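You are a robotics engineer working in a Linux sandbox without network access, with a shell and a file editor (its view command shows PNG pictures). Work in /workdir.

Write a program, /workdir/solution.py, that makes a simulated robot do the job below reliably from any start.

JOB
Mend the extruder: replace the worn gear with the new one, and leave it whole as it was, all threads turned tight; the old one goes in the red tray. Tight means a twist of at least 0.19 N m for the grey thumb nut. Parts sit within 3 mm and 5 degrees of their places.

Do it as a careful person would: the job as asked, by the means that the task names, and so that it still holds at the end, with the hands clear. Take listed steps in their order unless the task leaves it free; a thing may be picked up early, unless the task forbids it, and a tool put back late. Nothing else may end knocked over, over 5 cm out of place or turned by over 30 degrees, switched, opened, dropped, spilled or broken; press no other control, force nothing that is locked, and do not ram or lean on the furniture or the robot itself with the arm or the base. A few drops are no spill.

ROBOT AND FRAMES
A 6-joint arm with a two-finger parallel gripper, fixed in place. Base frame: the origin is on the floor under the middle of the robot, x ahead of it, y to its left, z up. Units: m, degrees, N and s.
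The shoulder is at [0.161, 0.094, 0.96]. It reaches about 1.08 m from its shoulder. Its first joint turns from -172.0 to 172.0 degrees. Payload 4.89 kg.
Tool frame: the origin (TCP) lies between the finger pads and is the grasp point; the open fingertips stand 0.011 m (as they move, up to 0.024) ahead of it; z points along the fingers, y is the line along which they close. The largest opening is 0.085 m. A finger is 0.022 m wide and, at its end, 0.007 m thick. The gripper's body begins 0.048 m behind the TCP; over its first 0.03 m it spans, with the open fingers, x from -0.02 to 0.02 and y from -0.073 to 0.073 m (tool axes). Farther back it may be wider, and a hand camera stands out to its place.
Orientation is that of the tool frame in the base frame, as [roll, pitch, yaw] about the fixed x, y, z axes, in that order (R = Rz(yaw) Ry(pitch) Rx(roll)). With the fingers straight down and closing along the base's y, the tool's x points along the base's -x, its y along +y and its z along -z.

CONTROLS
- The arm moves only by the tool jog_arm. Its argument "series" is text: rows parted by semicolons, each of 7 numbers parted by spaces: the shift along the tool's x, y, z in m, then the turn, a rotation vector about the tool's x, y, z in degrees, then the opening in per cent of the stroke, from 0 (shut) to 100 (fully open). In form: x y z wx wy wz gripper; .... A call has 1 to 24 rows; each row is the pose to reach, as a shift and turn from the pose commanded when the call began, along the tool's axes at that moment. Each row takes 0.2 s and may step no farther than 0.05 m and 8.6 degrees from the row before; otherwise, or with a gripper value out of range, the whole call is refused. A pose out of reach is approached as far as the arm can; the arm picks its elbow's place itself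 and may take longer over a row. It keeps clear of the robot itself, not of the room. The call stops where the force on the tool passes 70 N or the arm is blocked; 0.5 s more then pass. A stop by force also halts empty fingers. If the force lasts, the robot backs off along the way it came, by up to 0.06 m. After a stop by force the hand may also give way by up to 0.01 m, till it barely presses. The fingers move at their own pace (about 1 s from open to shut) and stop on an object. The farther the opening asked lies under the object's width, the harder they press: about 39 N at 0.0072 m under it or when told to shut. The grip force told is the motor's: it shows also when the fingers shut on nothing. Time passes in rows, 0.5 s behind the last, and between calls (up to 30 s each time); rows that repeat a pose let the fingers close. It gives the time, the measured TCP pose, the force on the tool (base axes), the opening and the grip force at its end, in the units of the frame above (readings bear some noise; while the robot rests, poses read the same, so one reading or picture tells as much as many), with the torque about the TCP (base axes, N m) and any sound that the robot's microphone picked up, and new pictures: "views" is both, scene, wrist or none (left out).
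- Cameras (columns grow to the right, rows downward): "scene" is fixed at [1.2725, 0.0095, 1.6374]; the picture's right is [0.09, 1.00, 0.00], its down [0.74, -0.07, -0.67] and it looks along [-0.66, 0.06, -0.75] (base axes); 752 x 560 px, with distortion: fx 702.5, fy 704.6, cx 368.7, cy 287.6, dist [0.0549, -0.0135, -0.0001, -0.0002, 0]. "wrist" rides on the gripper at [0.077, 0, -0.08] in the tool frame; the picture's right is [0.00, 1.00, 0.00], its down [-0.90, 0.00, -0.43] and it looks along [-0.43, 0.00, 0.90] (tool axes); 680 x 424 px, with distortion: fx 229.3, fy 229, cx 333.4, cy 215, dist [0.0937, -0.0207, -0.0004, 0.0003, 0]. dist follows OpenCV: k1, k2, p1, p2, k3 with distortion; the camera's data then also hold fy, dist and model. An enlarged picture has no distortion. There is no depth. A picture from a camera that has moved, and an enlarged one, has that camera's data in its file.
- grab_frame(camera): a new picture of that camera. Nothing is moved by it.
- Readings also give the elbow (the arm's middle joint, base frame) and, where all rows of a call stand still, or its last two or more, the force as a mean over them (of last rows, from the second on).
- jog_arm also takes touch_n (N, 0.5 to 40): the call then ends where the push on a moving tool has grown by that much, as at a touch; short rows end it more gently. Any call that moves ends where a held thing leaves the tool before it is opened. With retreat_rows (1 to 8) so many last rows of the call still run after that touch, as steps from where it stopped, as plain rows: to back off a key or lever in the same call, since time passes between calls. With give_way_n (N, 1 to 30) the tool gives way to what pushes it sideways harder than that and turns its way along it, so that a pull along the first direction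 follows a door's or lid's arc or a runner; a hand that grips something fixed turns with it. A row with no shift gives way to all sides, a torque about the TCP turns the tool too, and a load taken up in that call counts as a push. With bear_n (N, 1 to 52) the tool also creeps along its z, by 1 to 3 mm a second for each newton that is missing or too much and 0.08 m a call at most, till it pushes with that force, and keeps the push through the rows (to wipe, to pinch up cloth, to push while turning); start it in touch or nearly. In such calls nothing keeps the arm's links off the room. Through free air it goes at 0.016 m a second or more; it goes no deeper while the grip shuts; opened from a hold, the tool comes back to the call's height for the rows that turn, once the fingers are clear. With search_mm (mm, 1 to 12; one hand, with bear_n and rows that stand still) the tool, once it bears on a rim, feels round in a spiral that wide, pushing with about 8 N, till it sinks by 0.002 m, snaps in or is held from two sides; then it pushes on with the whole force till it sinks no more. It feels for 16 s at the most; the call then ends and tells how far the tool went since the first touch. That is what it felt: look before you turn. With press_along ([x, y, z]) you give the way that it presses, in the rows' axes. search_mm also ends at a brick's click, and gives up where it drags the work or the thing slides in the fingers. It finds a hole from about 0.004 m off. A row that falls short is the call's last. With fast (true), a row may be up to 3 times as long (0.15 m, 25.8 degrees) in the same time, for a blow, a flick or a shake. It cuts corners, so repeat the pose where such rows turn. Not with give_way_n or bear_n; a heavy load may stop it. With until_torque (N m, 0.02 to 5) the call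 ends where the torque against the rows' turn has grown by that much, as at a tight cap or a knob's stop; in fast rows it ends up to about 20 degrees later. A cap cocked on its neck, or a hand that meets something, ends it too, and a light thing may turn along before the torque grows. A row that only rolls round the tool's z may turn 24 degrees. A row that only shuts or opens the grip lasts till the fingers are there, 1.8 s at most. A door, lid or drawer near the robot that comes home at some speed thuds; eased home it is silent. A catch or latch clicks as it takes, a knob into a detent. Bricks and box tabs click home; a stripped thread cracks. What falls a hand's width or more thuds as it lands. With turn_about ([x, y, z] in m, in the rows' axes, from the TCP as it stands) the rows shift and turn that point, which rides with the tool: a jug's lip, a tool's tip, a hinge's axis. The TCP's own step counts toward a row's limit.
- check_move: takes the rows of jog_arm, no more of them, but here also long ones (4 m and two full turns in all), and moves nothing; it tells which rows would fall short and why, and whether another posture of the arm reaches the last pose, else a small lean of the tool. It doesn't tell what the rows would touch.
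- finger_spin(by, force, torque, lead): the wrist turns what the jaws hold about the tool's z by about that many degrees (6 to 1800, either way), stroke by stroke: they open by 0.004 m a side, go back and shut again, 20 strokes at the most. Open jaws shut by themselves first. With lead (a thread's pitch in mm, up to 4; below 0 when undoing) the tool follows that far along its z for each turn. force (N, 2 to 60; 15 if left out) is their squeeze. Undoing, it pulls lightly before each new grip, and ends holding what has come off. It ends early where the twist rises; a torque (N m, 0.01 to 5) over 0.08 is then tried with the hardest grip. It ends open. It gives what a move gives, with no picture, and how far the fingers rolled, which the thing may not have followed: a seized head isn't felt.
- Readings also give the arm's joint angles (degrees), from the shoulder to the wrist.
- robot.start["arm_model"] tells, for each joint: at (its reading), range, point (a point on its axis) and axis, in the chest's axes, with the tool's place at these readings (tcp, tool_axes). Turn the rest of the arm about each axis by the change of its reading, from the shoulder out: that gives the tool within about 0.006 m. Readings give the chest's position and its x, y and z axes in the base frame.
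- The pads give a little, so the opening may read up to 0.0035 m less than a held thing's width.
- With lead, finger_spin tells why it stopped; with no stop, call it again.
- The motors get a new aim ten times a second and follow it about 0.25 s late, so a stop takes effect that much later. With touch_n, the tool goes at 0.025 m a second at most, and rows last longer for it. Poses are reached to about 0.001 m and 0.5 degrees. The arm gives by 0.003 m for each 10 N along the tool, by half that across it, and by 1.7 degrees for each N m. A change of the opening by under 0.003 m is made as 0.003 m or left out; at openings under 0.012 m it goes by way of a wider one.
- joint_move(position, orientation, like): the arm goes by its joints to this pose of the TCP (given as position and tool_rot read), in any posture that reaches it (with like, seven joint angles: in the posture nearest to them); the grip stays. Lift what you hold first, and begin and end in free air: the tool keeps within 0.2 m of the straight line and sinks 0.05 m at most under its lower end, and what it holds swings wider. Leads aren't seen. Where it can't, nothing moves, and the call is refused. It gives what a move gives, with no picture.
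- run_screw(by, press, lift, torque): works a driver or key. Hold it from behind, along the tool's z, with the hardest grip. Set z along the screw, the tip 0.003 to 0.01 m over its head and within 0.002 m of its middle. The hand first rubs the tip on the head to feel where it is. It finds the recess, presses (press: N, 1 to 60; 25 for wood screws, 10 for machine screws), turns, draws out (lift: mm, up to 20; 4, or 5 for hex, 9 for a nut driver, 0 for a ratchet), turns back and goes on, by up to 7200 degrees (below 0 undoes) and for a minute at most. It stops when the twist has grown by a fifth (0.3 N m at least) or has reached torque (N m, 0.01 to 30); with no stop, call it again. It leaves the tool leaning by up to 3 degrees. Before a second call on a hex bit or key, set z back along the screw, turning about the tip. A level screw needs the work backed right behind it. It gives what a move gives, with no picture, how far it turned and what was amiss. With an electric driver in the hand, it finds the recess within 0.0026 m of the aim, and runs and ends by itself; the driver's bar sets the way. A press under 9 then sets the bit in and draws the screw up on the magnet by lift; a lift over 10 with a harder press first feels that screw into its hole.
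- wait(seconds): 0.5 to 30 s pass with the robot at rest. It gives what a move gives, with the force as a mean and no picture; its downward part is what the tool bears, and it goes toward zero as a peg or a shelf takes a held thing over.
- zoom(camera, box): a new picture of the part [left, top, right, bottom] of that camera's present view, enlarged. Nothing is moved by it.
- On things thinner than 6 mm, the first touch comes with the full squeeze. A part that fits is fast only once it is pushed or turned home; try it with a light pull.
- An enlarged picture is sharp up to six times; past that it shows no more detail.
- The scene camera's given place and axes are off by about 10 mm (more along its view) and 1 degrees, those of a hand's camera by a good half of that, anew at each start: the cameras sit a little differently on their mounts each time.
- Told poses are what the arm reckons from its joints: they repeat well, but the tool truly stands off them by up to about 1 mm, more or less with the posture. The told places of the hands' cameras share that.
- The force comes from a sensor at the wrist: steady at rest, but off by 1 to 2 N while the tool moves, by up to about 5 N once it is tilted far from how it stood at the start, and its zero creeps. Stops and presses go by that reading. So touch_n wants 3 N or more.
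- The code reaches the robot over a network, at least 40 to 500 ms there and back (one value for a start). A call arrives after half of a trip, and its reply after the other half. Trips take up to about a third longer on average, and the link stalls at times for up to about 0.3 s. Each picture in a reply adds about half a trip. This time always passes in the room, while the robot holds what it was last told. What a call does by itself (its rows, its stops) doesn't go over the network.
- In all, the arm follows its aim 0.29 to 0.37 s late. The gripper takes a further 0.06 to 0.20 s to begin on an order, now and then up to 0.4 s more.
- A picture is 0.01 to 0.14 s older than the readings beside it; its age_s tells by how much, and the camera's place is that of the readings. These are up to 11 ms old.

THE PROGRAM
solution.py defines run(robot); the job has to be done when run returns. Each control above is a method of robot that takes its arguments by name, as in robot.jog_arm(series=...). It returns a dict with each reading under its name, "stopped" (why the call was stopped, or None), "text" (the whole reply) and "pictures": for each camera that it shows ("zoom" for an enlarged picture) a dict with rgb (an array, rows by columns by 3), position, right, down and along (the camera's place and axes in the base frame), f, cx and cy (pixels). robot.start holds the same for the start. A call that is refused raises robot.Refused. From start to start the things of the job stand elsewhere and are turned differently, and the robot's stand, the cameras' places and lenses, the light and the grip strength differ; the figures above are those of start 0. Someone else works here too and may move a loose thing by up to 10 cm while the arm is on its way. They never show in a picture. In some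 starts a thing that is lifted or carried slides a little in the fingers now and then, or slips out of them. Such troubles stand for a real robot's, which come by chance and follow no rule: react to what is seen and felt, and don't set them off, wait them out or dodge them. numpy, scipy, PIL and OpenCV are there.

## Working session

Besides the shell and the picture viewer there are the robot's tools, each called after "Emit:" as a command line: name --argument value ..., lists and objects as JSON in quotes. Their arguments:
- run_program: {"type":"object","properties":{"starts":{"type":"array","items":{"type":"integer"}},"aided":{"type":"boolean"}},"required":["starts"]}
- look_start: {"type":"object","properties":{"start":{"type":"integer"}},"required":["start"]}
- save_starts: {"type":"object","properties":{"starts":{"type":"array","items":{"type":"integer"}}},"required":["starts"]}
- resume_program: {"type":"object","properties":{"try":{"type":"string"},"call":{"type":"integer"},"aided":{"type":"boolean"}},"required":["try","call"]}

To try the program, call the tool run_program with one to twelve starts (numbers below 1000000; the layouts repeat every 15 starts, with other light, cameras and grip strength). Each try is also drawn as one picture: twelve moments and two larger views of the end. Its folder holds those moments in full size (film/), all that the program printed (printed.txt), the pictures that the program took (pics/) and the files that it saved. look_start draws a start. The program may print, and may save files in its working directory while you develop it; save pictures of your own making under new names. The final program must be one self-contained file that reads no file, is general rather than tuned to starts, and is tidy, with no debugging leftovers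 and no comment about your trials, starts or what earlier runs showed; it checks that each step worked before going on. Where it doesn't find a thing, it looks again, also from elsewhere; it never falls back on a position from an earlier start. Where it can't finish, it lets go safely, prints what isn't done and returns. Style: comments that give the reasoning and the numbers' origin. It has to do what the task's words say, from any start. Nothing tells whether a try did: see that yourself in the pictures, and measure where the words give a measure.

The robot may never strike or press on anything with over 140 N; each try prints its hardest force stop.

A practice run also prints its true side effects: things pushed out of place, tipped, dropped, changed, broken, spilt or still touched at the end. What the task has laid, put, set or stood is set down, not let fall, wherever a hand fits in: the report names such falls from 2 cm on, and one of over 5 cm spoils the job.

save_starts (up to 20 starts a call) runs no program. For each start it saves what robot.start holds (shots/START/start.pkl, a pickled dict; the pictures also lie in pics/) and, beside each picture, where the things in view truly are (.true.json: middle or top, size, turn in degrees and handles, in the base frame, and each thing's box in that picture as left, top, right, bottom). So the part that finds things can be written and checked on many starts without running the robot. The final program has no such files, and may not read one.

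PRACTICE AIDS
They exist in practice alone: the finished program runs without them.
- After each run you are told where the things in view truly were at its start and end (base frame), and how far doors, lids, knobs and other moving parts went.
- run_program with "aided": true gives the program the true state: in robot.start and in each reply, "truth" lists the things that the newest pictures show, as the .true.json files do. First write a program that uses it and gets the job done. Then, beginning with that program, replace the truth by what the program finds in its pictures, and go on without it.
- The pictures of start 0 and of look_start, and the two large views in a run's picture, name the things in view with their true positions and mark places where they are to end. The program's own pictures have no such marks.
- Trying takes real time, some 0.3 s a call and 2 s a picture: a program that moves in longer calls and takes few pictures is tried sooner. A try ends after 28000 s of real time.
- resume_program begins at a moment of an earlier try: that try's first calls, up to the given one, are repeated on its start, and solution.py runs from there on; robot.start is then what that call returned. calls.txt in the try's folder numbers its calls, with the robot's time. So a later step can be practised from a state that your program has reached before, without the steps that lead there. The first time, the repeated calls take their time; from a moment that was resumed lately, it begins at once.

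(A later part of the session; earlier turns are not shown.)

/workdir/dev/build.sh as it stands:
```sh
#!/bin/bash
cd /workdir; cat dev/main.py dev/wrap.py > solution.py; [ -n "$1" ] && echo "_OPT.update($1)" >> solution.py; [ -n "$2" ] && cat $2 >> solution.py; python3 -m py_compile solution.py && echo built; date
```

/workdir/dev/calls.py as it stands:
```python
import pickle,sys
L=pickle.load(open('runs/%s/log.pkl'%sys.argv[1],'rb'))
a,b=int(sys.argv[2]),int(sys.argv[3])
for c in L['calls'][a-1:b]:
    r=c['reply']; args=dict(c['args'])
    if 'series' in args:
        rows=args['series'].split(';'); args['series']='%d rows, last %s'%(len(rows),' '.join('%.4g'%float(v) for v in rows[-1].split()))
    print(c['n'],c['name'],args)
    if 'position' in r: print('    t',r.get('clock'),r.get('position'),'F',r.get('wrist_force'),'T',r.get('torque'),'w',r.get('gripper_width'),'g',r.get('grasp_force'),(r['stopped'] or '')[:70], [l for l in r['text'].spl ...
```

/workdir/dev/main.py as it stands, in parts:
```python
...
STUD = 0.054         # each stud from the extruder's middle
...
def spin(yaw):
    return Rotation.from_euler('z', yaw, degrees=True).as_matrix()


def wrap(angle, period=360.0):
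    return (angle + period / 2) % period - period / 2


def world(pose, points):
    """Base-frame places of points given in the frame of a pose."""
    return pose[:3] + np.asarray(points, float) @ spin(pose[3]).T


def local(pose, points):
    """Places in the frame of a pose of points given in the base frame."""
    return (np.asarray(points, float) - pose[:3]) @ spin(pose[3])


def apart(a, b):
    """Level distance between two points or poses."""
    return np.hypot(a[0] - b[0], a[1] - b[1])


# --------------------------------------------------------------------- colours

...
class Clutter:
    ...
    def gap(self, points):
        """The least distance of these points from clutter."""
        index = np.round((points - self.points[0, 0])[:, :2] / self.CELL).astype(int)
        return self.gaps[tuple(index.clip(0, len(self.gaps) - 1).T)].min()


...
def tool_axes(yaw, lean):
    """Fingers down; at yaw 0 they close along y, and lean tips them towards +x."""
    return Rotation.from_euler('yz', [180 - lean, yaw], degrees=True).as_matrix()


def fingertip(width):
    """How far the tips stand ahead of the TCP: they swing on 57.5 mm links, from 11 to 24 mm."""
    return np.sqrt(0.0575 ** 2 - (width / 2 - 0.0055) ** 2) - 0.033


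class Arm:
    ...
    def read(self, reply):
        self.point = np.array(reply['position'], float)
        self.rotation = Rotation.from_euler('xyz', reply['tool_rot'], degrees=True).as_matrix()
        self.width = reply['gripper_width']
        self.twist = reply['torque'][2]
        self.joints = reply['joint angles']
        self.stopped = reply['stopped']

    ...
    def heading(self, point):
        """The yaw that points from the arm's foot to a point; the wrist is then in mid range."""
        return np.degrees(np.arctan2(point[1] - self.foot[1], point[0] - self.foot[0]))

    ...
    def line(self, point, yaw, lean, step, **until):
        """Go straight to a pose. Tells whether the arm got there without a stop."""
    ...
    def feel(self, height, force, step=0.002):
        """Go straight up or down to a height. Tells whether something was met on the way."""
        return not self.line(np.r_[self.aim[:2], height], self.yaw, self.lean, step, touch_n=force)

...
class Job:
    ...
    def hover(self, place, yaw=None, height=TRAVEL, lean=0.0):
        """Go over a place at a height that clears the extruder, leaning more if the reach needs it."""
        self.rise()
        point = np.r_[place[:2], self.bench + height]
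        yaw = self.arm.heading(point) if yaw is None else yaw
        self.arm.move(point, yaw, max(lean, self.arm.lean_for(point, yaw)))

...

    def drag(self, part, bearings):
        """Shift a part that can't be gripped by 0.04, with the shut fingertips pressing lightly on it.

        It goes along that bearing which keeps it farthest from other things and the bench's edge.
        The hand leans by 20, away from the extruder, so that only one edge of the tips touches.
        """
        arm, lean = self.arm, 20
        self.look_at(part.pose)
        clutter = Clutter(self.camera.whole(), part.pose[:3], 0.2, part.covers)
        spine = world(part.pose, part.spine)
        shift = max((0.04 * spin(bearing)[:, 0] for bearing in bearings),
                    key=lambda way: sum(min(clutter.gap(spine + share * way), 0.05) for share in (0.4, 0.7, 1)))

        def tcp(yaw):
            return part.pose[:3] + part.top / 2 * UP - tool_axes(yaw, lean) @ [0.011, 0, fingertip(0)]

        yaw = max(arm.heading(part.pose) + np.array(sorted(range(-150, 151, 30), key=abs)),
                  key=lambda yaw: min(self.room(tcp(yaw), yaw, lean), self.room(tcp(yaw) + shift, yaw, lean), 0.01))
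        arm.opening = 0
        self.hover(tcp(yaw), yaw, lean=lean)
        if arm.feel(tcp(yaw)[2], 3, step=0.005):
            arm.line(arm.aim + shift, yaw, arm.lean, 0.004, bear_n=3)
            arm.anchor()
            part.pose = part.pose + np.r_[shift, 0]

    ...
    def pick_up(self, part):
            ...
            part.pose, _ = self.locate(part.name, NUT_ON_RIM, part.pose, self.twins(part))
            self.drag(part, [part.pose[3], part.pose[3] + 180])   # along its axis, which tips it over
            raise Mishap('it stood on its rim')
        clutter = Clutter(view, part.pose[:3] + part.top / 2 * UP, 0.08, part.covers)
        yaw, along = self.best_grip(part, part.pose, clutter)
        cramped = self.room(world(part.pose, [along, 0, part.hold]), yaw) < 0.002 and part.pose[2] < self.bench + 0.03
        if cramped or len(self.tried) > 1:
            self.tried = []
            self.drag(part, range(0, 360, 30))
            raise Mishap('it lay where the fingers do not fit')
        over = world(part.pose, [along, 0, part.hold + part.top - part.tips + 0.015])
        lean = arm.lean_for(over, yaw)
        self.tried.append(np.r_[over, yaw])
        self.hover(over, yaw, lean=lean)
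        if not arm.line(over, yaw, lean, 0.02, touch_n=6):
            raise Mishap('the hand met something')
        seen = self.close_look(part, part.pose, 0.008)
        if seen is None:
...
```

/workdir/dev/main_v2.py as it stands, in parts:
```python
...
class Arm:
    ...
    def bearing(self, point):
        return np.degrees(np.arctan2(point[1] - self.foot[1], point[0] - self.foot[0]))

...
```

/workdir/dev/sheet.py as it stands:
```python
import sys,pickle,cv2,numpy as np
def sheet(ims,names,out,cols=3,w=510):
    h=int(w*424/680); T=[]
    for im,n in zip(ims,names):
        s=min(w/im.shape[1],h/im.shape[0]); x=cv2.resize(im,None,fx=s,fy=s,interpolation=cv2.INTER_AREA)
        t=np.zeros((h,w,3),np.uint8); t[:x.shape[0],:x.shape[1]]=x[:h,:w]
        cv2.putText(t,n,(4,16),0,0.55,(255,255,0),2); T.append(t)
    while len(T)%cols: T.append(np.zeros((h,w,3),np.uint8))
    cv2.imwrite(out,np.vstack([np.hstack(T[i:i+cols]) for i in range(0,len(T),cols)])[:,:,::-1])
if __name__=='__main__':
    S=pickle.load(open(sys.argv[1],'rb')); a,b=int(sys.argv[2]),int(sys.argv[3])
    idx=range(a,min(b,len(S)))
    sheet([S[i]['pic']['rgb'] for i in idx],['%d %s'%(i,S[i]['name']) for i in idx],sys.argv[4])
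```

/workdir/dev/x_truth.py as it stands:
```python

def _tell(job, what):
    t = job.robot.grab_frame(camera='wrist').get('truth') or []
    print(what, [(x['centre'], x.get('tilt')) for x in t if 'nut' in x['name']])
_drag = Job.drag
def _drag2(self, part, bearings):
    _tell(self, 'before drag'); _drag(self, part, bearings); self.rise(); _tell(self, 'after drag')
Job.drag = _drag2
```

```bash
cd /workdir; python3 dev/mkresume.py 017_start154 87 1; cat dev/x_truth.py >> dev/x_resume.py; dev/build.sh "" dev/x_resume.py; sed -n 84,92p runs/017_start154/calls.txt
```

```text
0 first thumb nut [0.8711, 0.0002, 0.8007, -90.0927] [0.871, -0.0538, 0.8957, -90.0927]
built
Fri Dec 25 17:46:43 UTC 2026
84 170.6 s jog_arm
85 171.8 s jog_arm
86 173.7 s jog_arm
87 174.0 s grab_frame
88 175.4 s jog_arm
89 177.3 s jog_arm
90 182.9 s jog_arm
91 185.0 s jog_arm
92 185.3 s zoom
```

Emit:
resume_program --try "017_start154" --call 87 --aided true

```text
start 154: the program ran to its end; ended at 334 s after 88 calls; force stops 0; side effects: none; picture: runs/021_start154/film.png
truly, at the start (base frame, m): new gear middle [0.904, 0.149, 0.811], turned 43.0 degrees; blue bridge middle [0.87, 0.0, 0.891], turned -90.0 degrees; grey thumb nut middle [0.87, 0.054, 0.902], turned -90.0 degrees; grey thumb nut middle [0.87, -0.054, 0.902], turned -90.0 degrees; worn gear middle [0.87, -0.008, 0.869], turned -90.0 degrees; tray top [0.803, -0.161, 0.804], turned -85.0 degrees; extruder middle [0.87, 0.0, 0.851], turned -90.0 degrees; extruder leaflet middle [0.871, 0.308, 0.8], turned -93.0 degrees
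truly, at the end (base frame, m): new gear middle [0.904, 0.149, 0.811], turned 43.0 degrees; ball bearing middle [0.87, -0.008, 0.884], turned -90.0 degrees; blue bridge middle [0.87, 0.0, 0.891], turned -90.0 degrees; grey thumb nut middle [0.87, 0.054, 0.902], turned -90.0 degrees; grey thumb nut middle [0.771, -0.01, 0.807], turned 136.0 degrees; worn gear middle [0.87, -0.008, 0.869], turned -90.0 degrees; tray top [0.803, -0.161, 0.804], turned -85.0 degrees; extruder middle [0.87, 0.0, 0.851], turned -90.0 degrees; red tray middle [0.803, -0.161, 0.81], turned -85.0 degrees
truly, parts that move: brass insert of the orange mount slides from 0 (shut) to 10 (open) mm: 0 at the start, 0 to 0 on the way, 0 at the end; kitchen scale tare button slides from 0 (shut) to 2 (open) mm: -0 at the start, -0 to -0 on the way, -0 at the end
#49 before drag [([0.87, 0.054, 0.902], 0), ([0.804, -0.046, 0.813], 90)]
#56 after drag [([0.87, 0.054, 0.902], 0), ([0.792, -0.064, 0.807], 180)]
#56 first thumb nut: it stood on its rim
#87 The new gear is in, both nuts are tight and the worn gear lies in the tray.
#87 END t=333 calls=87
```

```bash
cd /workdir; python3 dev/mkresume.py 017_start150 87 1; cat dev/x_truth.py >> dev/x_resume.py; dev/build.sh "" dev/x_resume.py
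```

```text
0 first thumb nut [0.82, 0.0506, 0.8003, -90.0408] [0.82, -0.0034, 0.8953, -90.0408]
built
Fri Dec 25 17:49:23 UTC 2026
```

Emit:
resume_program --try "017_start150" --call 87 --aided true

```text
start 150: the program ran to its end; ended at 423 s after 141 calls; force stops 0; side effects: none; picture: runs/022_start150/film.png
truly, at the start (base frame, m): new gear middle [0.785, -0.1, 0.811], turned -34.0 degrees; blue bridge middle [0.82, 0.05, 0.891], turned -90.0 degrees; grey thumb nut middle [0.82, 0.104, 0.902], turned -90.0 degrees; grey thumb nut middle [0.82, -0.004, 0.902], turned -90.0 degrees; worn gear middle [0.82, 0.042, 0.869], turned -90.0 degrees; tray top [0.79, -0.245, 0.804], turned -90.0 degrees; red tray middle [0.79, -0.245, 0.81], turned -90.0 degrees
truly, at the end (base frame, m): new gear middle [0.785, -0.1, 0.811], turned -34.0 degrees; blue bridge middle [0.82, 0.05, 0.891], turned -90.0 degrees; grey thumb nut middle [0.82, 0.104, 0.902], turned -90.0 degrees; grey thumb nut middle [0.72, 0.04, 0.807], turned -6.0 degrees; worn gear middle [0.82, 0.042, 0.869], turned -90.0 degrees; tray top [0.79, -0.245, 0.804], turned -90.0 degrees; extruder middle [0.82, 0.05, 0.851], turned -90.0 degrees; red tray middle [0.79, -0.245, 0.81], turned -90.0 degrees
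truly, parts that move: brass insert of the orange mount slides from 0 (shut) to 10 (open) mm: 0 at the start, 0 to 0 on the way, 0 at the end; brass insert of the blue mount slides from 0 (shut) to 10 (open) mm: 0 at the start, 0 to 0 on the way, 0 at the end; kitchen scale tare button slides from 0 (shut) to 2 (open) mm: -0 at the start, -0 to -0 on the way, -0 at the end
#53 before drag [([0.82, 0.104, 0.902], 0), ([0.687, -0.029, 0.813], 90)]
#60 after drag [([0.82, 0.104, 0.902], 0), ([0.689, -0.031, 0.813], 90)]
#60 first thumb nut: it stood on its rim
#102 before drag [([0.82, 0.104, 0.902], 0), ([0.689, -0.031, 0.813], 90)]
#109 after drag [([0.82, 0.104, 0.902], 0), ([0.697, -0.014, 0.807], 0)]
#109 first thumb nut: it stood on its rim
#140 The new gear is in, both nuts are tight and the worn gear lies in the tray.
#140 END t=423 calls=140
```

```bash
cd /workdir; grep -n 'RIM\|> drag\|feel\|!!' runs/022_start150/trace.txt | cut -c1-220 | head -40; python3 dev/calls.py 022_start150 55 59
```

```text
90:    > locate first thumb nut NUT_ON_RIM [0.8200 -0.0034 0.8003 0.0000] ([0.8200 0.1046 0.8953 -90.0408])  [#44 t=250]
91:     < search NUT_ON_RIM [0.8200 -0.0034 0.8003 0.0000] 0.0500 ([0.8200 0.1046 0.8953 -90.0408]) -> ([0.7800 -0.0315 0.8003 -35.0000],0.1090) pic#46
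92:     < search NUT_ON_RIM [0.8200 -0.0034 0.8003 0.0000] 0.0500 ([0.8200 0.1046 0.8953 -90.0408]) -> ([0.8600 -0.0315 0.8003 40.0000],0.1391) pic#48
93:     < search NUT_ON_RIM [0.8200 -0.0034 0.8003 0.0000] 0.4000 ([0.8200 0.1046 0.8953 -90.0408]) -> ([0.6862 -0.0303 0.8003 60.0000],1.0000) pic#50
94:     < search NUT_ON_RIM [0.6862 -0.0303 0.8003 60.0000] 0.0500 ([0.8200 0.1046 0.8953 -90.0408]) -> ([0.6869 -0.0290 0.8003 60.0000],1.0000) pic#52
97:    > drag first thumb nut (60.0000,240.0000)  [#53 t=274]
98:     < feel 0.8338 3 -> True p=[0.6899 -0.0290 0.8521] tw=0.05 w=0.0000 j6=-13 stopped in row 24: the force on the tool changed b
168:    > locate first thumb nut NUT_ON_RIM [0.7069 0.0056 0.8003 0.0000] ([0.8200 0.1046 0.8953 -90.0408])  [#99 t=355]
169:     < search NUT_ON_RIM [0.7069 0.0056 0.8003 0.0000] 0.0500 ([0.8200 0.1046 0.8953 -90.0408]) -> ([0.6894 -0.0319 0.8003 60.0000],1.0000) pic#101
172:    > drag first thumb nut (60.0000,240.0000)  [#102 t=359]
173:     < feel 0.8338 3 -> True p=[0.6925 -0.0320 0.8514] tw=0.06 w=0.0000 j6=-14 stopped in row 24: the force on the tool changed b
218:     < feel 0.8263 4 -> False p=[0.6973 -0.0141 0.8261] tw=0.01 w=0.0388 j6=-12 
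224:   < feel 0.8342 3 -> False p=[0.7199 0.0398 0.8342] tw=-0.01 w=0.0256 j6=-12 
225:   < feel 0.8012 3 -> True p=[0.7200 0.0398 0.8262] tw=0.00 w=0.0256 j6=-12 stopped in row 7: the force on the tool changed by
55 grab_frame {'camera': 'wrist'}
56 jog_arm {'series': '3 rows, last -0.002047 -0 0.03 -0 -20 0 0'}
    t 278.4 [0.6894, -0.0285, 0.9608] F [-0.2, -1.2, 0.4] T [0.17, 0.01, 0.06] w 0.0 g 38.6  []
57 jog_arm {'series': '24 rows, last 0.03993 0 0.1097 0 0 0 0', 'touch_n': 3}
    t 284.1 [0.6899, -0.029, 0.8521] F [-0.9, -1.4, 2.2] T [0.19, -0.06, 0.05] w 0.0 g 38.8 stopped in row 24: the force on the tool changed by as much as was ask []
58 jog_arm {'series': '11 rows, last -0.01727 0.03553 0.006287 0 0 0 0', 'bear_n': 3}
    t 287.1 [0.7107, 0.0057, 0.8484] F [-1.3, -1.6, 1.1] T [0.2, -0.12, 0.08] w 0.0 g 38.6  []
59 jog_arm {'series': '3 rows, last -0.03827 0.000367 -0.1052 0.1766 0 -0.06428 0'}
    t 288.6 [0.7106, 0.0058, 0.96] F [-0.6, -1.3, 0.2] T [0.17, -0.04, 0.04] w 0.0 g 38.3  []
```

```bash
cd /workdir; sed -i 's/if arm.feel(tcp(yaw)\[2\], 3, step=0.005):/if arm.feel(tcp(yaw)[2], 4, step=0.005):/; s/arm.line(arm.aim + shift, yaw, arm.lean, 0.004, bear_n=3)/arm.line(arm.aim + shift, yaw, arm.lean, 0.004, bear_n=6)/' dev/main.py; python3 dev/mkresume.py 017_start153 85 1; dev/build.sh "" dev/x_resume.py
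```

```text
0 first thumb nut [0.8201, -0.1002, 0.8001, -89.9628] [0.8201, -0.1542, 0.8951, -89.9628]
built
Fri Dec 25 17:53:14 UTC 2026
```

Emit:
resume_program --try "017_start153" --call 85

```text
start 153: the program ran to its end; ended at 246 s after 43 calls; force stops 0; side effects: none; picture: runs/023_start153/film.png
truly, at the start (base frame, m): new gear middle [0.78, -0.29, 0.811], turned 104.0 degrees; blue bridge middle [0.82, -0.1, 0.891], turned -90.0 degrees; grey thumb nut middle [0.82, -0.046, 0.902], turned -90.0 degrees; grey thumb nut middle [0.82, -0.154, 0.902], turned -90.0 degrees; worn gear middle [0.82, -0.108, 0.869], turned -90.0 degrees; tray top [0.79, -0.395, 0.804], turned -90.0 degrees; red tray middle [0.79, -0.395, 0.81], turned -90.0 degrees
truly, at the end (base frame, m): new gear middle [0.78, -0.29, 0.811], turned 104.0 degrees; blue bridge middle [0.821, -0.102, 0.891], turned -89.0 degrees; grey thumb nut middle [0.82, -0.048, 0.902], turned -89.0 degrees; grey thumb nut middle [0.723, -0.159, 0.807], turned 17.0 degrees; worn gear middle [0.821, -0.11, 0.869], turned -89.0 degrees; tray top [0.79, -0.395, 0.804], turned -90.0 degrees; extruder middle [0.821, -0.102, 0.851], turned -89.0 degrees; red tray middle [0.79, -0.395, 0.81], turned -90.0 degrees
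truly, parts that move: brass insert of the orange mount slides from 0 (shut) to 10 (open) mm: 0 at the start, 0 to 0 on the way, 0 at the end; brass insert of the blue mount slides from 0 (shut) to 10 (open) mm: 0 at the start, 0 to 0 on the way, 0 at the end; kitchen scale tare button slides from 0 (shut) to 2 (open) mm: -0 at the start, -0 to -0 on the way, -0 at the end
#42 The new gear is in, both nuts are tight and the worn gear lies in the tray.
#42 END t=246 calls=42
```

```bash
cd /workdir; python3 dev/mkresume.py 017_start153 243 1; dev/build.sh "" dev/x_resume.py
```

```text
4 worn gear [0.7877, -0.1125, 0.8001, -50.5398] None
built
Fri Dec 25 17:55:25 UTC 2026
```

Emit:
resume_program --try "017_start153" --call 243

```text
start 153: the program ran to its end; ended at 742 s after 162 calls; force stops 0; side effects: fd tray was pushed out of place; fd gear worn was dropped, not set down; picture: runs/024_start153/film.png
truly, at the start (base frame, m): new gear middle [0.78, -0.29, 0.811], turned 104.0 degrees; blue bridge middle [0.82, -0.1, 0.891], turned -90.0 degrees; grey thumb nut middle [0.82, -0.046, 0.902], turned -90.0 degrees; grey thumb nut middle [0.82, -0.154, 0.902], turned -90.0 degrees; worn gear middle [0.82, -0.108, 0.869], turned -90.0 degrees; tray top [0.79, -0.395, 0.804], turned -90.0 degrees; red tray middle [0.79, -0.395, 0.81], turned -90.0 degrees
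truly, at the end (base frame, m): new gear middle [0.778, -0.221, 0.811], turned 114.0 degrees; ball bearing middle [0.67, -0.123, 0.803], turned -102.0 degrees; blue bridge middle [0.67, -0.26, 0.804], turned -50.0 degrees; grey thumb nut middle [0.721, -0.224, 0.807], turned 56.0 degrees; grey thumb nut middle [0.72, -0.158, 0.807], turned 89.0 degrees; worn gear middle [0.844, -0.259, 0.824], turned -32.0 degrees; tray top [0.833, -0.293, 0.804], turned -75.0 degrees; extruder middle [0.788, -0.112, 0.851], turned -51.0 degrees; red tray middle [0.833, -0.293, 0.81], turned -75.0 degrees; sanding block middle [0.99, -0.2, 0.815], turned -75.0 degrees; grey printed cover middle [0.975, -0.04, 0.815], turned -90.0 degrees; kitchen scale tare button middle [1.014, -0.435, 0.819], slid to -0.0 (shut 0.0, open 0.002)
truly, parts that move: kitchen scale tare button slides from 0 (shut) to 2 (open) mm: -0 at the start, -0 to -0 on the way, -0 at the end; brass insert of the orange mount slides from 0 (shut) to 10 (open) mm: 0 at the start, 0 to 0 on the way, 0 at the end
#13 worn gear: it is not where it was
#29 worn gear: the fingers met something
#45 worn gear: it lay where the fingers do not fit
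#64 worn gear: the fingers met something
#80 worn gear: the fingers met something
#96 worn gear: it lay where the fingers do not fit
#112 worn gear: the fingers met something
#126 worn gear: it is not where it was
#142 worn gear: it lay where the fingers do not fit
#157 worn gear: it is not where it was
#157 Stopped: the worn gear keeps going wrong.
#161 Not done: discard the worn gear.
#161 END t=742 calls=161
```

```bash
cd /workdir; python3 dev/mkresume.py 017_start155 307 1; dev/build.sh "" dev/x_resume.py
```

```text
6 ball bearing [0.8201, -0.0499, 0.8009, -89.9837] [0.7196, -0.24, 0.8009, -0.0]
built
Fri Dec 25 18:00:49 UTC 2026
```

Emit:
resume_program --try "017_start155" --call 307

```text
start 155: the program ran to its end; ended at 783 s after 133 calls; force stops 0; side effects: fd gear worn was dropped, not set down; picture: runs/025_start155/film.png
truly, at the start (base frame, m): new gear middle [0.841, -0.196, 0.811], turned -35.0 degrees; blue bridge middle [0.82, -0.05, 0.891], turned -90.0 degrees; grey thumb nut middle [0.82, 0.004, 0.902], turned -90.0 degrees; grey thumb nut middle [0.82, -0.104, 0.902], turned -90.0 degrees; worn gear middle [0.82, -0.058, 0.869], turned -90.0 degrees; tray top [0.79, -0.345, 0.804], turned -90.0 degrees
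truly, at the end (base frame, m): new gear middle [0.842, -0.068, 0.869], turned -63.0 degrees; ball bearing middle [0.834, -0.103, 0.866], turned -88.0 degrees; blue bridge middle [0.701, 0.018, 0.804], turned -90.0 degrees; grey thumb nut middle [0.72, -0.174, 0.807], turned -146.0 degrees; grey thumb nut middle [0.719, -0.108, 0.807], turned 50.0 degrees; worn gear middle [0.782, -0.347, 0.815], turned -89.0 degrees; tray top [0.79, -0.345, 0.804], turned -90.0 degrees; extruder middle [0.84, -0.061, 0.851], turned -77.0 degrees; grey printed cover middle [0.975, 0.01, 0.815], turned -90.0 degrees; red tray middle [0.79, -0.345, 0.81], turned -90.0 degrees; sanding block middle [0.99, -0.15, 0.815], turned -75.0 degrees; hex key middle [1.07, -0.01, 0.802], turned -85.0 degrees
truly, parts that move: brass insert of the orange mount slides from 0 (shut) to 10 (open) mm: 0 at the start, 0 to 0 on the way, 0 at the end; brass insert of the blue mount slides from 0 (shut) to 10 (open) mm: 0 at the start, 0 to 0 on the way, 0 at the end; kitchen scale tare button slides from 0 (shut) to 2 (open) mm: -0 at the start, -0 to -0 on the way, -0 at the end
#12 ball bearing: the hand met something
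#24 ball bearing: it is not where it was
#37 ball bearing: it lay where the fingers do not fit
#50 ball bearing: the hand met something
#63 ball bearing: the hand met something
#78 ball bearing: it lay where the fingers do not fit
#89 ball bearing: the hand met something
#101 ball bearing: it is not where it was
#114 ball bearing: it lay where the fingers do not fit
#128 ball bearing: it is not where it was
#128 Stopped: the ball bearing keeps going wrong.
#132 Not done: fit the ball bearing.
#132 END t=782 calls=132
```

```bash
cd /workdir; python3 dev/mkresume.py 017_start152 422 1; dev/build.sh "" dev/x_resume.py
```

```text
8 second thumb nut [0.7697, 0.0503, 0.7996, -89.9103] [0.6683, 0.0523, 0.7996, -0.0]
built
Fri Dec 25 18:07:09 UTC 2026
```

Emit:
resume_program --try "017_start152" --call 422

```text
start 152: the program ran to its end; ended at 862 s after 73 calls; force stops 0; side effects: none; picture: runs/026_start152/film.png
truly, at the start (base frame, m): new gear middle [0.766, -0.126, 0.811], turned -56.0 degrees; blue bridge middle [0.77, 0.05, 0.891], turned -90.0 degrees; grey thumb nut middle [0.77, 0.104, 0.902], turned -90.0 degrees; grey thumb nut middle [0.77, -0.004, 0.902], turned -90.0 degrees; worn gear middle [0.77, 0.042, 0.869], turned -90.0 degrees; tray top [0.74, -0.245, 0.804], turned -90.0 degrees; extruder leaflet middle [0.742, 0.31, 0.8], turned -93.0 degrees
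truly, at the end (base frame, m): new gear middle [0.77, 0.042, 0.869], turned -39.0 degrees; blue bridge middle [0.771, 0.051, 0.891], turned -91.0 degrees; grey thumb nut middle [0.771, 0.104, 0.902], turned -126.0 degrees; grey thumb nut middle [0.669, -0.006, 0.807], turned 56.0 degrees; worn gear middle [0.738, -0.246, 0.815], turned -95.0 degrees; tray top [0.74, -0.245, 0.804], turned -90.0 degrees; extruder middle [0.77, 0.05, 0.851], turned -90.0 degrees; extruder leaflet middle [0.742, 0.31, 0.8], turned -93.0 degrees; grey printed cover middle [0.925, 0.11, 0.815], turned -90.0 degrees; sanding block middle [0.94, -0.05, 0.815], turned -75.0 degrees; green misprint middle [0.98, 0.195, 0.817], turned -90.0 degrees; purple misprint middle [0.96, 0.25, 0.818], turned -90.0 degrees; red tray middle [0.74, -0.245, 0.81], turned -90.0 degrees
truly, parts that move: brass insert of the orange mount slides from 0 (shut) to 10 (open) mm: 0 at the start, 0 to 0 on the way, 0 at the end; brass insert of the blue mount slides from 0 (shut) to 10 (open) mm: 0 at the start, 0 to 0 on the way, 0 at the end; kitchen scale tare button slides from 0 (shut) to 2 (open) mm: -0 at the start, -0 to -0 on the way, -0 at the end
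#72 The new gear is in, both nuts are tight and the worn gear lies in the tray.
#72 END t=862 calls=72
```

```bash
cd /workdir; python3 dev/mkresume.py 017_start152 569 1; dev/build.sh "" dev/x_resume.py
```

```text
9 first thumb nut [0.7854, 0.0492, 0.7996, -74.1278] [0.6679, -0.0055, 0.7996, 0.0]
built
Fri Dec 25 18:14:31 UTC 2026
```

Emit:
resume_program --try "017_start152" --call 569

```text
start 152: the program ran to its end; ended at 1174 s after 86 calls; force stops 0; side effects: none; picture: runs/027_start152/film.png
truly, at the start (base frame, m): new gear middle [0.766, -0.126, 0.811], turned -56.0 degrees; blue bridge middle [0.77, 0.05, 0.891], turned -90.0 degrees; grey thumb nut middle [0.77, 0.104, 0.902], turned -90.0 degrees; grey thumb nut middle [0.77, -0.004, 0.902], turned -90.0 degrees; worn gear middle [0.77, 0.042, 0.869], turned -90.0 degrees; tray top [0.74, -0.245, 0.804], turned -90.0 degrees; extruder leaflet middle [0.742, 0.31, 0.8], turned -93.0 degrees
truly, at the end (base frame, m): new gear middle [0.787, 0.041, 0.869], turned -23.0 degrees; blue bridge middle [0.785, 0.05, 0.891], turned -75.0 degrees; grey thumb nut middle [0.771, 0.101, 0.902], turned -109.0 degrees; grey thumb nut middle [0.799, -0.003, 0.902], turned -136.0 degrees; worn gear middle [0.738, -0.246, 0.815], turned -95.0 degrees; tray top [0.74, -0.245, 0.804], turned -90.0 degrees; extruder middle [0.785, 0.049, 0.851], turned -75.0 degrees; red tray middle [0.74, -0.245, 0.81], turned -90.0 degrees; sanding block middle [0.94, -0.05, 0.815], turned -75.0 degrees; grey printed cover middle [0.925, 0.11, 0.815], turned -90.0 degrees; extruder leaflet middle [0.742, 0.31, 0.8], turned -93.0 degrees; hex key middle [1.02, 0.09, 0.802], turned -85.0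 degrees; green misprint middle [0.98, 0.195, 0.817], turned -90.0 degrees
truly, parts that move: brass insert of the orange mount slides from 0 (shut) to 10 (open) mm: 0 at the start, 0 to 0 on the way, 0 at the end; brass insert of the blue mount slides from 0 (shut) to 10 (open) mm: 0 at the start, 0 to 0 on the way, 0 at the end; kitchen scale tare button slides from 0 (shut) to 2 (open) mm: -0 at the start, -0 to -0 on the way, -0 at the end
#85 The new gear is in, both nuts are tight and the worn gear lies in the tray.
#85 END t=1174 calls=85
```

```bash
cd /workdir; grep 'fell' runs/017_start153/trace.txt runs/017_start155/trace.txt | cut -c1-200; grep -v 'search' runs/024_start153/trace.txt | head -50 | cut -c1-200; grep -v 'search' runs/025_start155/trace.txt | head -50 | cut -c1-200; python3 dev/ov.py 024_start153 5 11 13 025_start155 4 6 9
```

```text
runs/017_start153/trace.txt:**   fell first thumb nut wrist [([0.82, -0.046, 0.902], 0, -90.0), ([0.82, -0.154, 0.908], 0, -155.0)]
runs/017_start153/trace.txt:**   fell worn gear wrist [([0.794, -0.369, 0.823], 18, -48.0)]
runs/017_start155/trace.txt:**   fell second thumb nut wrist [([0.719, -0.048, 0.807], 0, -151.0), ([0.719, -0.108, 0.807], 0, 50.0)]
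runs/017_start155/trace.txt:**   fell ball bearing wrist [([0.761, -0.173, 0.803], 0, -91.0)]
runs/017_start155/trace.txt:**   fell worn gear wrist [([0.785, -0.347, 0.815], 0, -90.0)]
runs/017_start155/trace.txt:**   fell ball bearing wrist [([0.803, -0.091, 0.866], 38, -109.0)]
> clear_hand   [#0 t=0]
> hunt worn gear  [#2 t=483]
 > triangulate worn gear [0.7945 -0.3538 0.9602]  [#2 t=483]
 < triangulate  -> [0.7929 -0.3684 0.8051 0.0000]
< hunt  -> None pose=[0.7929 -0.3684 0.8051 0.0000] seated=False
> carry_out discard worn gear  [#6 t=492]
 > discard worn gear  [#6 t=492]
  > locate red tray TRAY [0.7890 -0.3800 0.8001 -85.0000]  [#6 t=492]
   < trace TRAY [0.7877 -0.3941 0.8001 -85.0000] 0.0092 -> [0.7886 -0.3956 0.8001 -90.0254] q=(88, 21.9, -0.23) pic#8
  < locate  -> ([0.7886 -0.3956 0.8001 -90.0254],view)
  > take worn gear  [#8 t=494]
   > pick_up worn gear  [#8 t=494]
    > locate worn gear WORN_GEAR [0.7929 -0.3684 0.8051 0.0000] ()  [#8 t=494]
     < trace WORN_GEAR [0.7942 -0.3684 0.8051 0.0000] 0.0050 -> [0.7949 -0.3736 0.8051 0.0000] q=(48, 24.0, -0.08) pic#10
    < locate  -> ([0.7949 -0.3736 0.8051 0.0000],view)
    < best_grip worn gear [0.7949 -0.3736 0.8051 0.0000] view -> (-56.9670,0)
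    > close_look worn gear [0.7949 -0.3736 0.8051 0.0000] 0.0080  [#12 t=503]
     < trace WORN_GEAR [0.7949 -0.3736 0.8051 0.0000] 0.0040 -> None q=(19, 8.1, -0.14) pic#13
** worn gear: it is not where it was
 > clear_hand   [#13 t=503]
 > hunt worn gear  [#16 t=507]
  > triangulate worn gear [0.7949 -0.3736 0.9601]  [#16 t=507]
  < triangulate  -> [0.7934 -0.3686 0.8051 0.0000]
 < hunt  -> None pose=[0.7934 -0.3686 0.8051 0.0000] seated=False
 > discard worn gear  [#20 t=512]
  > locate red tray TRAY [0.7886 -0.3956 0.8001 -90.0254]  [#20 t=512]
   < trace TRAY [0.7898 -0.3944 0.8001 -85.0000] 0.0092 -> [0.7885 -0.3959 0.8001 -89.9734] q=(90, 22.8, -0.17) pic#22
  < locate  -> ([0.7885 -0.3959 0.8001 -89.9734],view)
  > take worn gear  [#22 t=515]
   > pick_up worn gear  [#22 t=515]
    > locate worn gear WORN_GEAR [0.7934 -0.3686 0.8051 0.0000] ()  [#22 t=515]
     < trace WORN_GEAR [0.7946 -0.3686 0.8051 0.0000] 0.0050 -> [0.7949 -0.3736 0.8051 0.0000] q=(48, 24.0, -0.06) pic#24
    < locate  -> ([0.7949 -0.3736 0.8051 0.0000],view)
    < best_grip worn gear [0.7949 -0.3736 0.8051 0.0000] view -> (18.0337,0)
    > close_look worn gear [0.7949 -0.3736 0.8051 0.0000] 0.0080  [#26 t=525]
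     < trace WORN_GEAR [0.7949 -0.3736 0.8051 0.0000] 0.0040 -> [0.7977 -0.3713 0.8051 0.0000] q=(32, 13.4, 0.04) pic#27
    < close_look  -> [0.7977 -0.3713 0.8051 0.0000]
    > close_on worn gear 18.0337 0.0000 0  [#27 t=525]
     < settle [0.7977 -0.3713 0.8553] 18.0337 0.0000 -> None miss=[0.3736 0.3107 -0.2364]
     < feel 0.8423 4 -> True p=[0.7980 -0.3711 0.8524] tw=0.03 w=0.0340 j6=-54 stopped in row 3: the force on the tool changed by
** worn gear: the fingers met something
 > clear_hand   [#29 t=527]
 > hunt worn gear  [#32 t=532]
  > triangulate worn gear [0.7977 -0.3713 0.9601]  [#32 t=532]
  < triangulate  -> [0.7937 -0.3687 0.8051 0.0000]
 < hunt  -> None pose=[0.7937 -0.3687 0.8051 0.0000] seated=False
 > discard worn gear  [#36 t=539]
  > locate red tray TRAY [0.7885 -0.3959 0.8001 -89.9734]  [#36 t=539]
   < trace TRAY [0.7872 -0.3921 0.8001 -90.0000] 0.0092 -> [0.7884 -0.3956 0.8001 -89.9719] q=(90, 22.8, -0.22) pic#38
  < locate  -> ([0.7884 -0.3956 0.8001 -89.9719],view)
> clear_hand   [#0 t=0]
> hunt ball bearing  [#2 t=550]
 > triangulate ball bearing [0.8008 -0.0924 0.9609]  [#2 t=550]
 < triangulate  -> [0.8025 -0.0939 0.8644 0.0000]
< hunt  -> None pose=[0.8025 -0.0939 0.8644 0.0000] seated=False
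> carry_out fit ball bearing  [#6 t=556]
 > fit ball bearing  [#6 t=556]
  > take ball bearing  [#6 t=556]
   > pick_up ball bearing  [#6 t=556]
    > locate ball bearing BEARING [0.8025 -0.0939 0.8644 0.0000] ()  [#6 t=556]
     < trace BEARING [0.8020 -0.0925 0.8644 0.0000] 0.0022 -> None q=(21, 9.8, -0.14) pic#8
     < trace BEARING [0.8020 -0.0940 0.8644 0.0000] 0.0022 -> [0.8024 -0.0948 0.8644 -0.0000] q=(33, 13.7, 0.43) pic#10
    < locate  -> ([0.8024 -0.0948 0.8644 -0.0000],view)
    < best_grip ball bearing [0.8024 -0.0948 0.8644 -0.0000] view -> (37.7161,0)
** ball bearing: the hand met something
 > clear_hand   [#12 t=567]
 > hunt ball bearing  [#15 t=571]
  > triangulate ball bearing [0.8024 -0.0948 0.9609]  [#15 t=571]
  < triangulate  -> [0.8008 -0.0927 0.8629 0.0000]
 < hunt  -> None pose=[0.8008 -0.0927 0.8629 0.0000] seated=False
 > fit ball bearing  [#19 t=579]
  > take ball bearing  [#19 t=579]
   > pick_up ball bearing  [#19 t=579]
    > locate ball bearing BEARING [0.8008 -0.0927 0.8629 0.0000] ()  [#19 t=579]
     < trace BEARING [0.8007 -0.0921 0.8629 0.0000] 0.0022 -> [0.8006 -0.0918 0.8629 -0.0000] q=(26, 10.9, 0.31) pic#21
    < locate  -> ([0.8006 -0.0918 0.8629 -0.0000],view)
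    < best_grip ball bearing [0.8006 -0.0918 0.8629 -0.0000] view -> (7.9224,0)
    > close_look ball bearing [0.8006 -0.0918 0.8629 -0.0000] 0.0080  [#23 t=587]
     < trace BEARING [0.8005 -0.0920 0.8629 0.0000] 0.0022 -> None q=(18, 3.0, 0.1) pic#24
** ball bearing: it is not where it was
 > clear_hand   [#24 t=587]
 > hunt ball bearing  [#27 t=592]
  > triangulate ball bearing [0.8006 -0.0918 0.9609]  [#27 t=592]
  < triangulate  -> [0.8003 -0.0930 0.8634 0.0000]
 < hunt  -> None pose=[0.8003 -0.0930 0.8634 0.0000] seated=False
 > fit ball bearing  [#31 t=599]
  > take ball bearing  [#31 t=599]
   > pick_up ball bearing  [#31 t=599]
    > locate ball bearing BEARING [0.8003 -0.0930 0.8634 0.0000] ()  [#31 t=599]
     < trace BEARING [0.8002 -0.0920 0.8634 0.0000] 0.0022 -> [0.8004 -0.0919 0.8634 -0.0000] q=(25, 11.7, 0.28) pic#33
    < locate  -> ([0.8004 -0.0919 0.8634 -0.0000],view)
    < best_grip ball bearing [0.8004 -0.0919 0.8634 -0.0000] view -> (67.9142,0)
    > drag ball bearing range(0, 360, 30)  [#33 t=602]
     < feel 0.8934 4 -> False p=[0.7990 -0.0937 0.8949] tw=-0.07 w=0.0000 j6=117 
** ball bearing: it lay where the fingers do not fit
 > clear_hand   [#37 t=612]
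 > hunt ball bearing  [#40 t=616]
  > triangulate ball bearing [0.7991 -0.0936 0.9609]  [#40 t=616]
  < triangulate  -> [0.8092 -0.0991 0.8634 0.0000]
 < hunt  -> None pose=[0.8092 -0.0991 0.8634 0.0000] seated=False
```

View /workdir/pics/a.png

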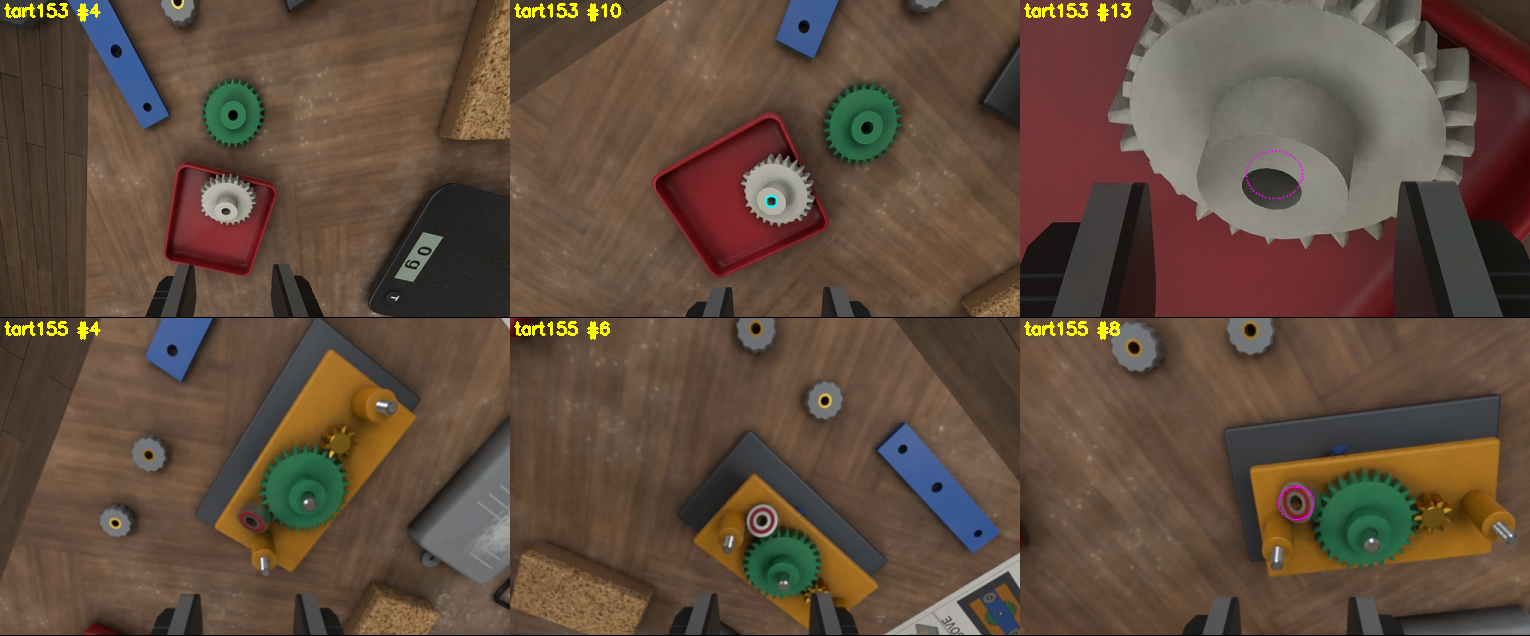

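```bash
cd /workdir; for d in runs/0*; do if [ -f $d/trace.txt ] && ! grep -q DROP $d/trace.txt && grep -q 'slipped\|left the tool' $d/trace.txt; then echo "== $d"; grep -n -B3 -A6 'left the tool\|\*\* .*slipped' $d/trace.txt | grep -v 'search' | cut -c1-170 | head -14; fi; done 2>/dev/null | head -120
```

```text
== runs/013_start100
96-   < feel 0.9344 8 -> False p=[0.8209 -0.0041 0.9345] tw=0.01 w=0.0260 j6=-165 
97-  > park first thumb nut  [#85 t=151]
98-   > set_down [0.7201 -0.0084 0.8003 -0.7330]  [#85 t=151]
99:   !! #86 heard: thud | stopped in row 23: the held thing left the tool; the commanded pose is now the measured one
100:** first thumb nut: the arm stopped (stopped in row 23: the held thing left the tool; the commanded pose is now the measured one)
101-  > recover first thumb nut  [#86 t=156]
102-  > free_spot first thumb nut  [#88 t=159]
103-   < best_grip first thumb nut [0.6722 -0.0205 0.8003 -90.0413] <<run_path>.Clutter object at 0x7fd8ec3c7390> -> (-1.9135,0)
104-  < free_spot  -> [0.6722 -0.0205 0.8003 -1.9135]
105-  > pick_from_bench first thumb nut  [#90 t=160]
106-   > locate first thumb nut NUT [0.7215 -0.0080 0.8003 0.3411]  [#90 t=160]
== runs/014_start123
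247-     < trace BEARING [0.7377 -0.2177 0.8002 0.0000] 0.0022 -> [0.7376 -0.2176 0.8002 0.0000] q=(48, 24.0, 0.03) pic#221
248-    < close_look  -> [0.7376 -0.2176 0.8002 0.0000]
249:   !! #222 heard: thud | stopped in row 4: the held thing left the tool; the commanded pose is now the measured one
250:** ball bearing: it slipped out of the fingers
251- > clear_hand   [#222 t=425]
252-  > let_go   [#223 t=426]
253- > hunt ball bearing  [#224 t=428]
== runs/014_start130
260-   < settle [0.8201 0.0425 0.9227] 0.1425 0.0000 -> None miss=[0.3957 -0.1732 -0.4014]
261-   !! #247 stops so far: 1, the hardest at 70 N | stopped in row 1: the force on the tool passed its limit at 70 N (the readings are from after the stop); the command
262-   < feel 0.9017 5 -> True p=[0.8206 0.0408 0.9263] tw=-0.01 w=0.0000 j6=-7 stopped in row 1: the force on the tool passed its
263:** ball bearing: it slipped out of the fingers
264- > clear_hand   [#247 t=471]
265-   !! #248 stops so far: 1, the hardest at 70 N
266-  > let_go   [#248 t=473]
267-   !! #249 stops so far: 1, the hardest at 70 N
268-   !! #250 stops so far: 1, the hardest at 70 N
269- > hunt ball bearing  [#250 t=476]
--
410-     < trace NUT [0.7073 0.0455 0.8004 0.0000] 0.0023 -> [0.7074 0.0457 0.8004 -0.0000] q=(48, 24.0, 0.01) pic#316
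411-    < close_look  -> [0.7074 0.0457 0.8004 -0.0000]
412-   !! #317 stops so far: 1, the hardest at 70 N
```

```bash
cd /workdir; python3 - <<'EOF'
s=open('dev/main.py').read()
a=s.index('        def tcp(yaw):'); b=s.index('            arm.line(arm.aim + shift')
s=s[:a]+'''        nearest = world(self.extruder, [np.clip(local(self.extruder, part.pose[:3])[0], -STUD, STUD), 0, 0])
        turn = wrap(bearing(part.pose, nearest) - arm.heading(part.pose)) if apart(part.pose, nearest) < 0.15 else 0
        yaw = arm.heading(part.pose) + np.clip(turn, -150, 150)
        point = part.pose[:3] - tool_axes(yaw, lean) @ [0.011, 0, fingertip(0)]
        arm.opening = 0
        self.hover(point, yaw, lean=lean)
        if arm.feel(point[2] + 0.001, 4, step=0.005):
'''+s[b:]
s=s.replace('''# --------------------------------------------------------------------- colours''','''def bearing(a, b):
    """The yaw that points from one point or pose to another."""
    return np.degrees(np.arctan2(b[1] - a[1], b[0] - a[0]))


# --------------------------------------------------------------------- colours''',1)
s=s.replace("        return np.degrees(np.arctan2(point[1] - self.foot[1], point[0] - self.foot[0]))","        return bearing(self.foot, point)")
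s=s.replace("def drag(self, part, bearings):","def drag(self, part, ways):")
s=s.replace('''        shift = max((0.04 * spin(bearing)[:, 0] for bearing in bearings),
                    key=lambda way: sum(min(clutter.gap(spine + share * way), 0.05) for share in (0.4, 0.7, 1)))

''','''        shift = max((0.04 * spin(way)[:, 0] for way in ways),
                    key=lambda step: sum(min(clutter.gap(spine + share * step), 0.05) for share in (0.4, 0.7, 1)))
''')
s=s.replace("It goes along that bearing which keeps it farthest","It goes that one of the ways (yaws) which keeps it farthest")
s=s.replace('''            self.drag(part, range(0, 360, 30))
''','''            on_tray = apart(part.pose, self.tray) < 0.05   # then it leans on the rim
            self.drag(part, [direction(part.pose, self.tray)] if on_tray else range(0, 360, 30))
''')
s=s.replace("def bearing(a, b)","def direction(a, b)").replace("return bearing(self.foot","return direction(self.foot").replace("wrap(bearing(part.pose","wrap(direction(part.pose")
open('dev/main.py','w').write(s)
EOF
grep -n 'def drag' -A26 dev/main.py; python3 dev/mkresume.py 017_start155 307 1; dev/build.sh "" dev/x_resume.py
```

```text
868:    def drag(self, part, ways):
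869-        """Shift a part that can't be gripped by 0.04, with the shut fingertips pressing lightly on it.
870-
871-        It goes that one of the ways (yaws) which keeps it farthest from other things and the bench's edge.
872-        The hand leans by 20, away from the extruder, so that only one edge of the tips touches.
873-        """
874-        arm, lean = self.arm, 20
875-        self.look_at(part.pose)
876-        clutter = Clutter(self.camera.whole(), part.pose[:3], 0.2, part.covers)
877-        spine = world(part.pose, part.spine)
878-        shift = max((0.04 * spin(way)[:, 0] for way in ways),
879-                    key=lambda step: sum(min(clutter.gap(spine + share * step), 0.05) for share in (0.4, 0.7, 1)))
880-        nearest = world(self.extruder, [np.clip(local(self.extruder, part.pose[:3])[0], -STUD, STUD), 0, 0])
881-        turn = wrap(direction(part.pose, nearest) - arm.heading(part.pose)) if apart(part.pose, nearest) < 0.15 else 0
882-        yaw = arm.heading(part.pose) + np.clip(turn, -150, 150)
883-        point = part.pose[:3] - tool_axes(yaw, lean) @ [0.011, 0, fingertip(0)]
884-        arm.opening = 0
885-        self.hover(point, yaw, lean=lean)
886-        if arm.feel(point[2] + 0.001, 4, step=0.005):
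887-            arm.line(arm.aim + shift, yaw, arm.lean, 0.004, bear_n=6)
888-            arm.anchor()
889-            part.pose = part.pose + np.r_[shift, 0]
890-
891-    def close_on(self, part, yaw, lean=0.0, along=0.0):
892-        """From just over the part, feel down round it and shut the jaws."""
893-        arm = self.arm
894-        # A leaning finger's corner hangs lower than its middle.
6 ball bearing [0.8201, -0.0499, 0.8009, -89.9837] [0.7196, -0.24, 0.8009, -0.0]
built
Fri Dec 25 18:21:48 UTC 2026
```

Emit:
resume_program --try "017_start155" --call 307

```text
start 155: the program ran to its end; ended at 738 s after 114 calls; force stops 0; side effects: fd gear worn was dropped, not set down; picture: runs/028_start155/film.png
truly, at the start (base frame, m): new gear middle [0.841, -0.196, 0.811], turned -35.0 degrees; blue bridge middle [0.82, -0.05, 0.891], turned -90.0 degrees; grey thumb nut middle [0.82, 0.004, 0.902], turned -90.0 degrees; grey thumb nut middle [0.82, -0.104, 0.902], turned -90.0 degrees; worn gear middle [0.82, -0.058, 0.869], turned -90.0 degrees; tray top [0.79, -0.345, 0.804], turned -90.0 degrees
truly, at the end (base frame, m): new gear middle [0.823, -0.107, 0.869], turned -67.0 degrees; ball bearing middle [0.823, -0.107, 0.884], turned 171.0 degrees; blue bridge middle [0.701, 0.018, 0.804], turned -90.0 degrees; grey thumb nut middle [0.72, -0.174, 0.807], turned -146.0 degrees; grey thumb nut middle [0.719, -0.108, 0.807], turned 50.0 degrees; worn gear middle [0.782, -0.347, 0.815], turned -89.0 degrees; tray top [0.79, -0.345, 0.804], turned -90.0 degrees; extruder middle [0.822, -0.1, 0.851], turned -80.0 degrees; red tray middle [0.79, -0.345, 0.81], turned -90.0 degrees; grey printed cover middle [0.975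, 0.01, 0.815], turned -90.0 degrees; sanding block middle [0.99, -0.15, 0.815], turned -75.0 degrees
truly, parts that move: brass insert of the orange mount slides from 0 (shut) to 10 (open) mm: 0 at the start, 0 to 0 on the way, 0 at the end; kitchen scale tare button slides from 0 (shut) to 2 (open) mm: -0 at the start, -0 to -0 on the way, -0 at the end
#12 ball bearing: the hand met something
#24 ball bearing: it is not where it was
#38 ball bearing: it lay where the fingers do not fit
#50 ball bearing: the hand met something
#61 ball bearing: the hand met something
#75 ball bearing: it lay where the fingers do not fit
#113 The new gear is in, both nuts are tight and the worn gear lies in the tray.
#113 END t=738 calls=113
```

```bash
cd /workdir; python3 dev/mkresume.py 017_start153 243 1; dev/build.sh "" dev/x_resume.py
```

```text
4 worn gear [0.7877, -0.1125, 0.8001, -50.5398] None
built
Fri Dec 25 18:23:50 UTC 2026
```

Emit:
resume_program --try "017_start153" --call 243

```text
start 153: the program ran to its end; ended at 603 s after 76 calls; force stops 0; side effects: fd gear worn was dropped, not set down; picture: runs/029_start153/film.png
truly, at the start (base frame, m): new gear middle [0.78, -0.29, 0.811], turned 104.0 degrees; blue bridge middle [0.82, -0.1, 0.891], turned -90.0 degrees; grey thumb nut middle [0.82, -0.046, 0.902], turned -90.0 degrees; grey thumb nut middle [0.82, -0.154, 0.902], turned -90.0 degrees; worn gear middle [0.82, -0.108, 0.869], turned -90.0 degrees; tray top [0.79, -0.395, 0.804], turned -90.0 degrees; red tray middle [0.79, -0.395, 0.81], turned -90.0 degrees
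truly, at the end (base frame, m): new gear middle [0.78, -0.29, 0.811], turned 104.0 degrees; ball bearing middle [0.67, -0.123, 0.803], turned -102.0 degrees; blue bridge middle [0.67, -0.26, 0.804], turned -50.0 degrees; grey thumb nut middle [0.721, -0.224, 0.807], turned 56.0 degrees; grey thumb nut middle [0.72, -0.158, 0.807], turned 89.0 degrees; worn gear middle [0.788, -0.391, 0.815], turned -47.0 degrees; tray top [0.791, -0.393, 0.804], turned -90.0 degrees; red tray middle [0.791, -0.393, 0.81], turned -90.0 degrees; extruder middle [0.788, -0.112, 0.851], turned -51.0 degrees; sanding block middle [0.99, -0.2, 0.815], turned -75.0 degrees; kitchen scale tare button middle [1.014, -0.435, 0.819], slid to -0.0 (shut 0.0, open 0.002)
truly, parts that move: kitchen scale tare button slides from 0 (shut) to 2 (open) mm: -0 at the start, -0 to -0 on the way, -0 at the end
#13 worn gear: it is not where it was
#29 worn gear: the fingers met something
#45 worn gear: it lay where the fingers do not fit
#75 The new gear is in, both nuts are tight and the worn gear lies in the tray.
#75 END t=603 calls=75
```

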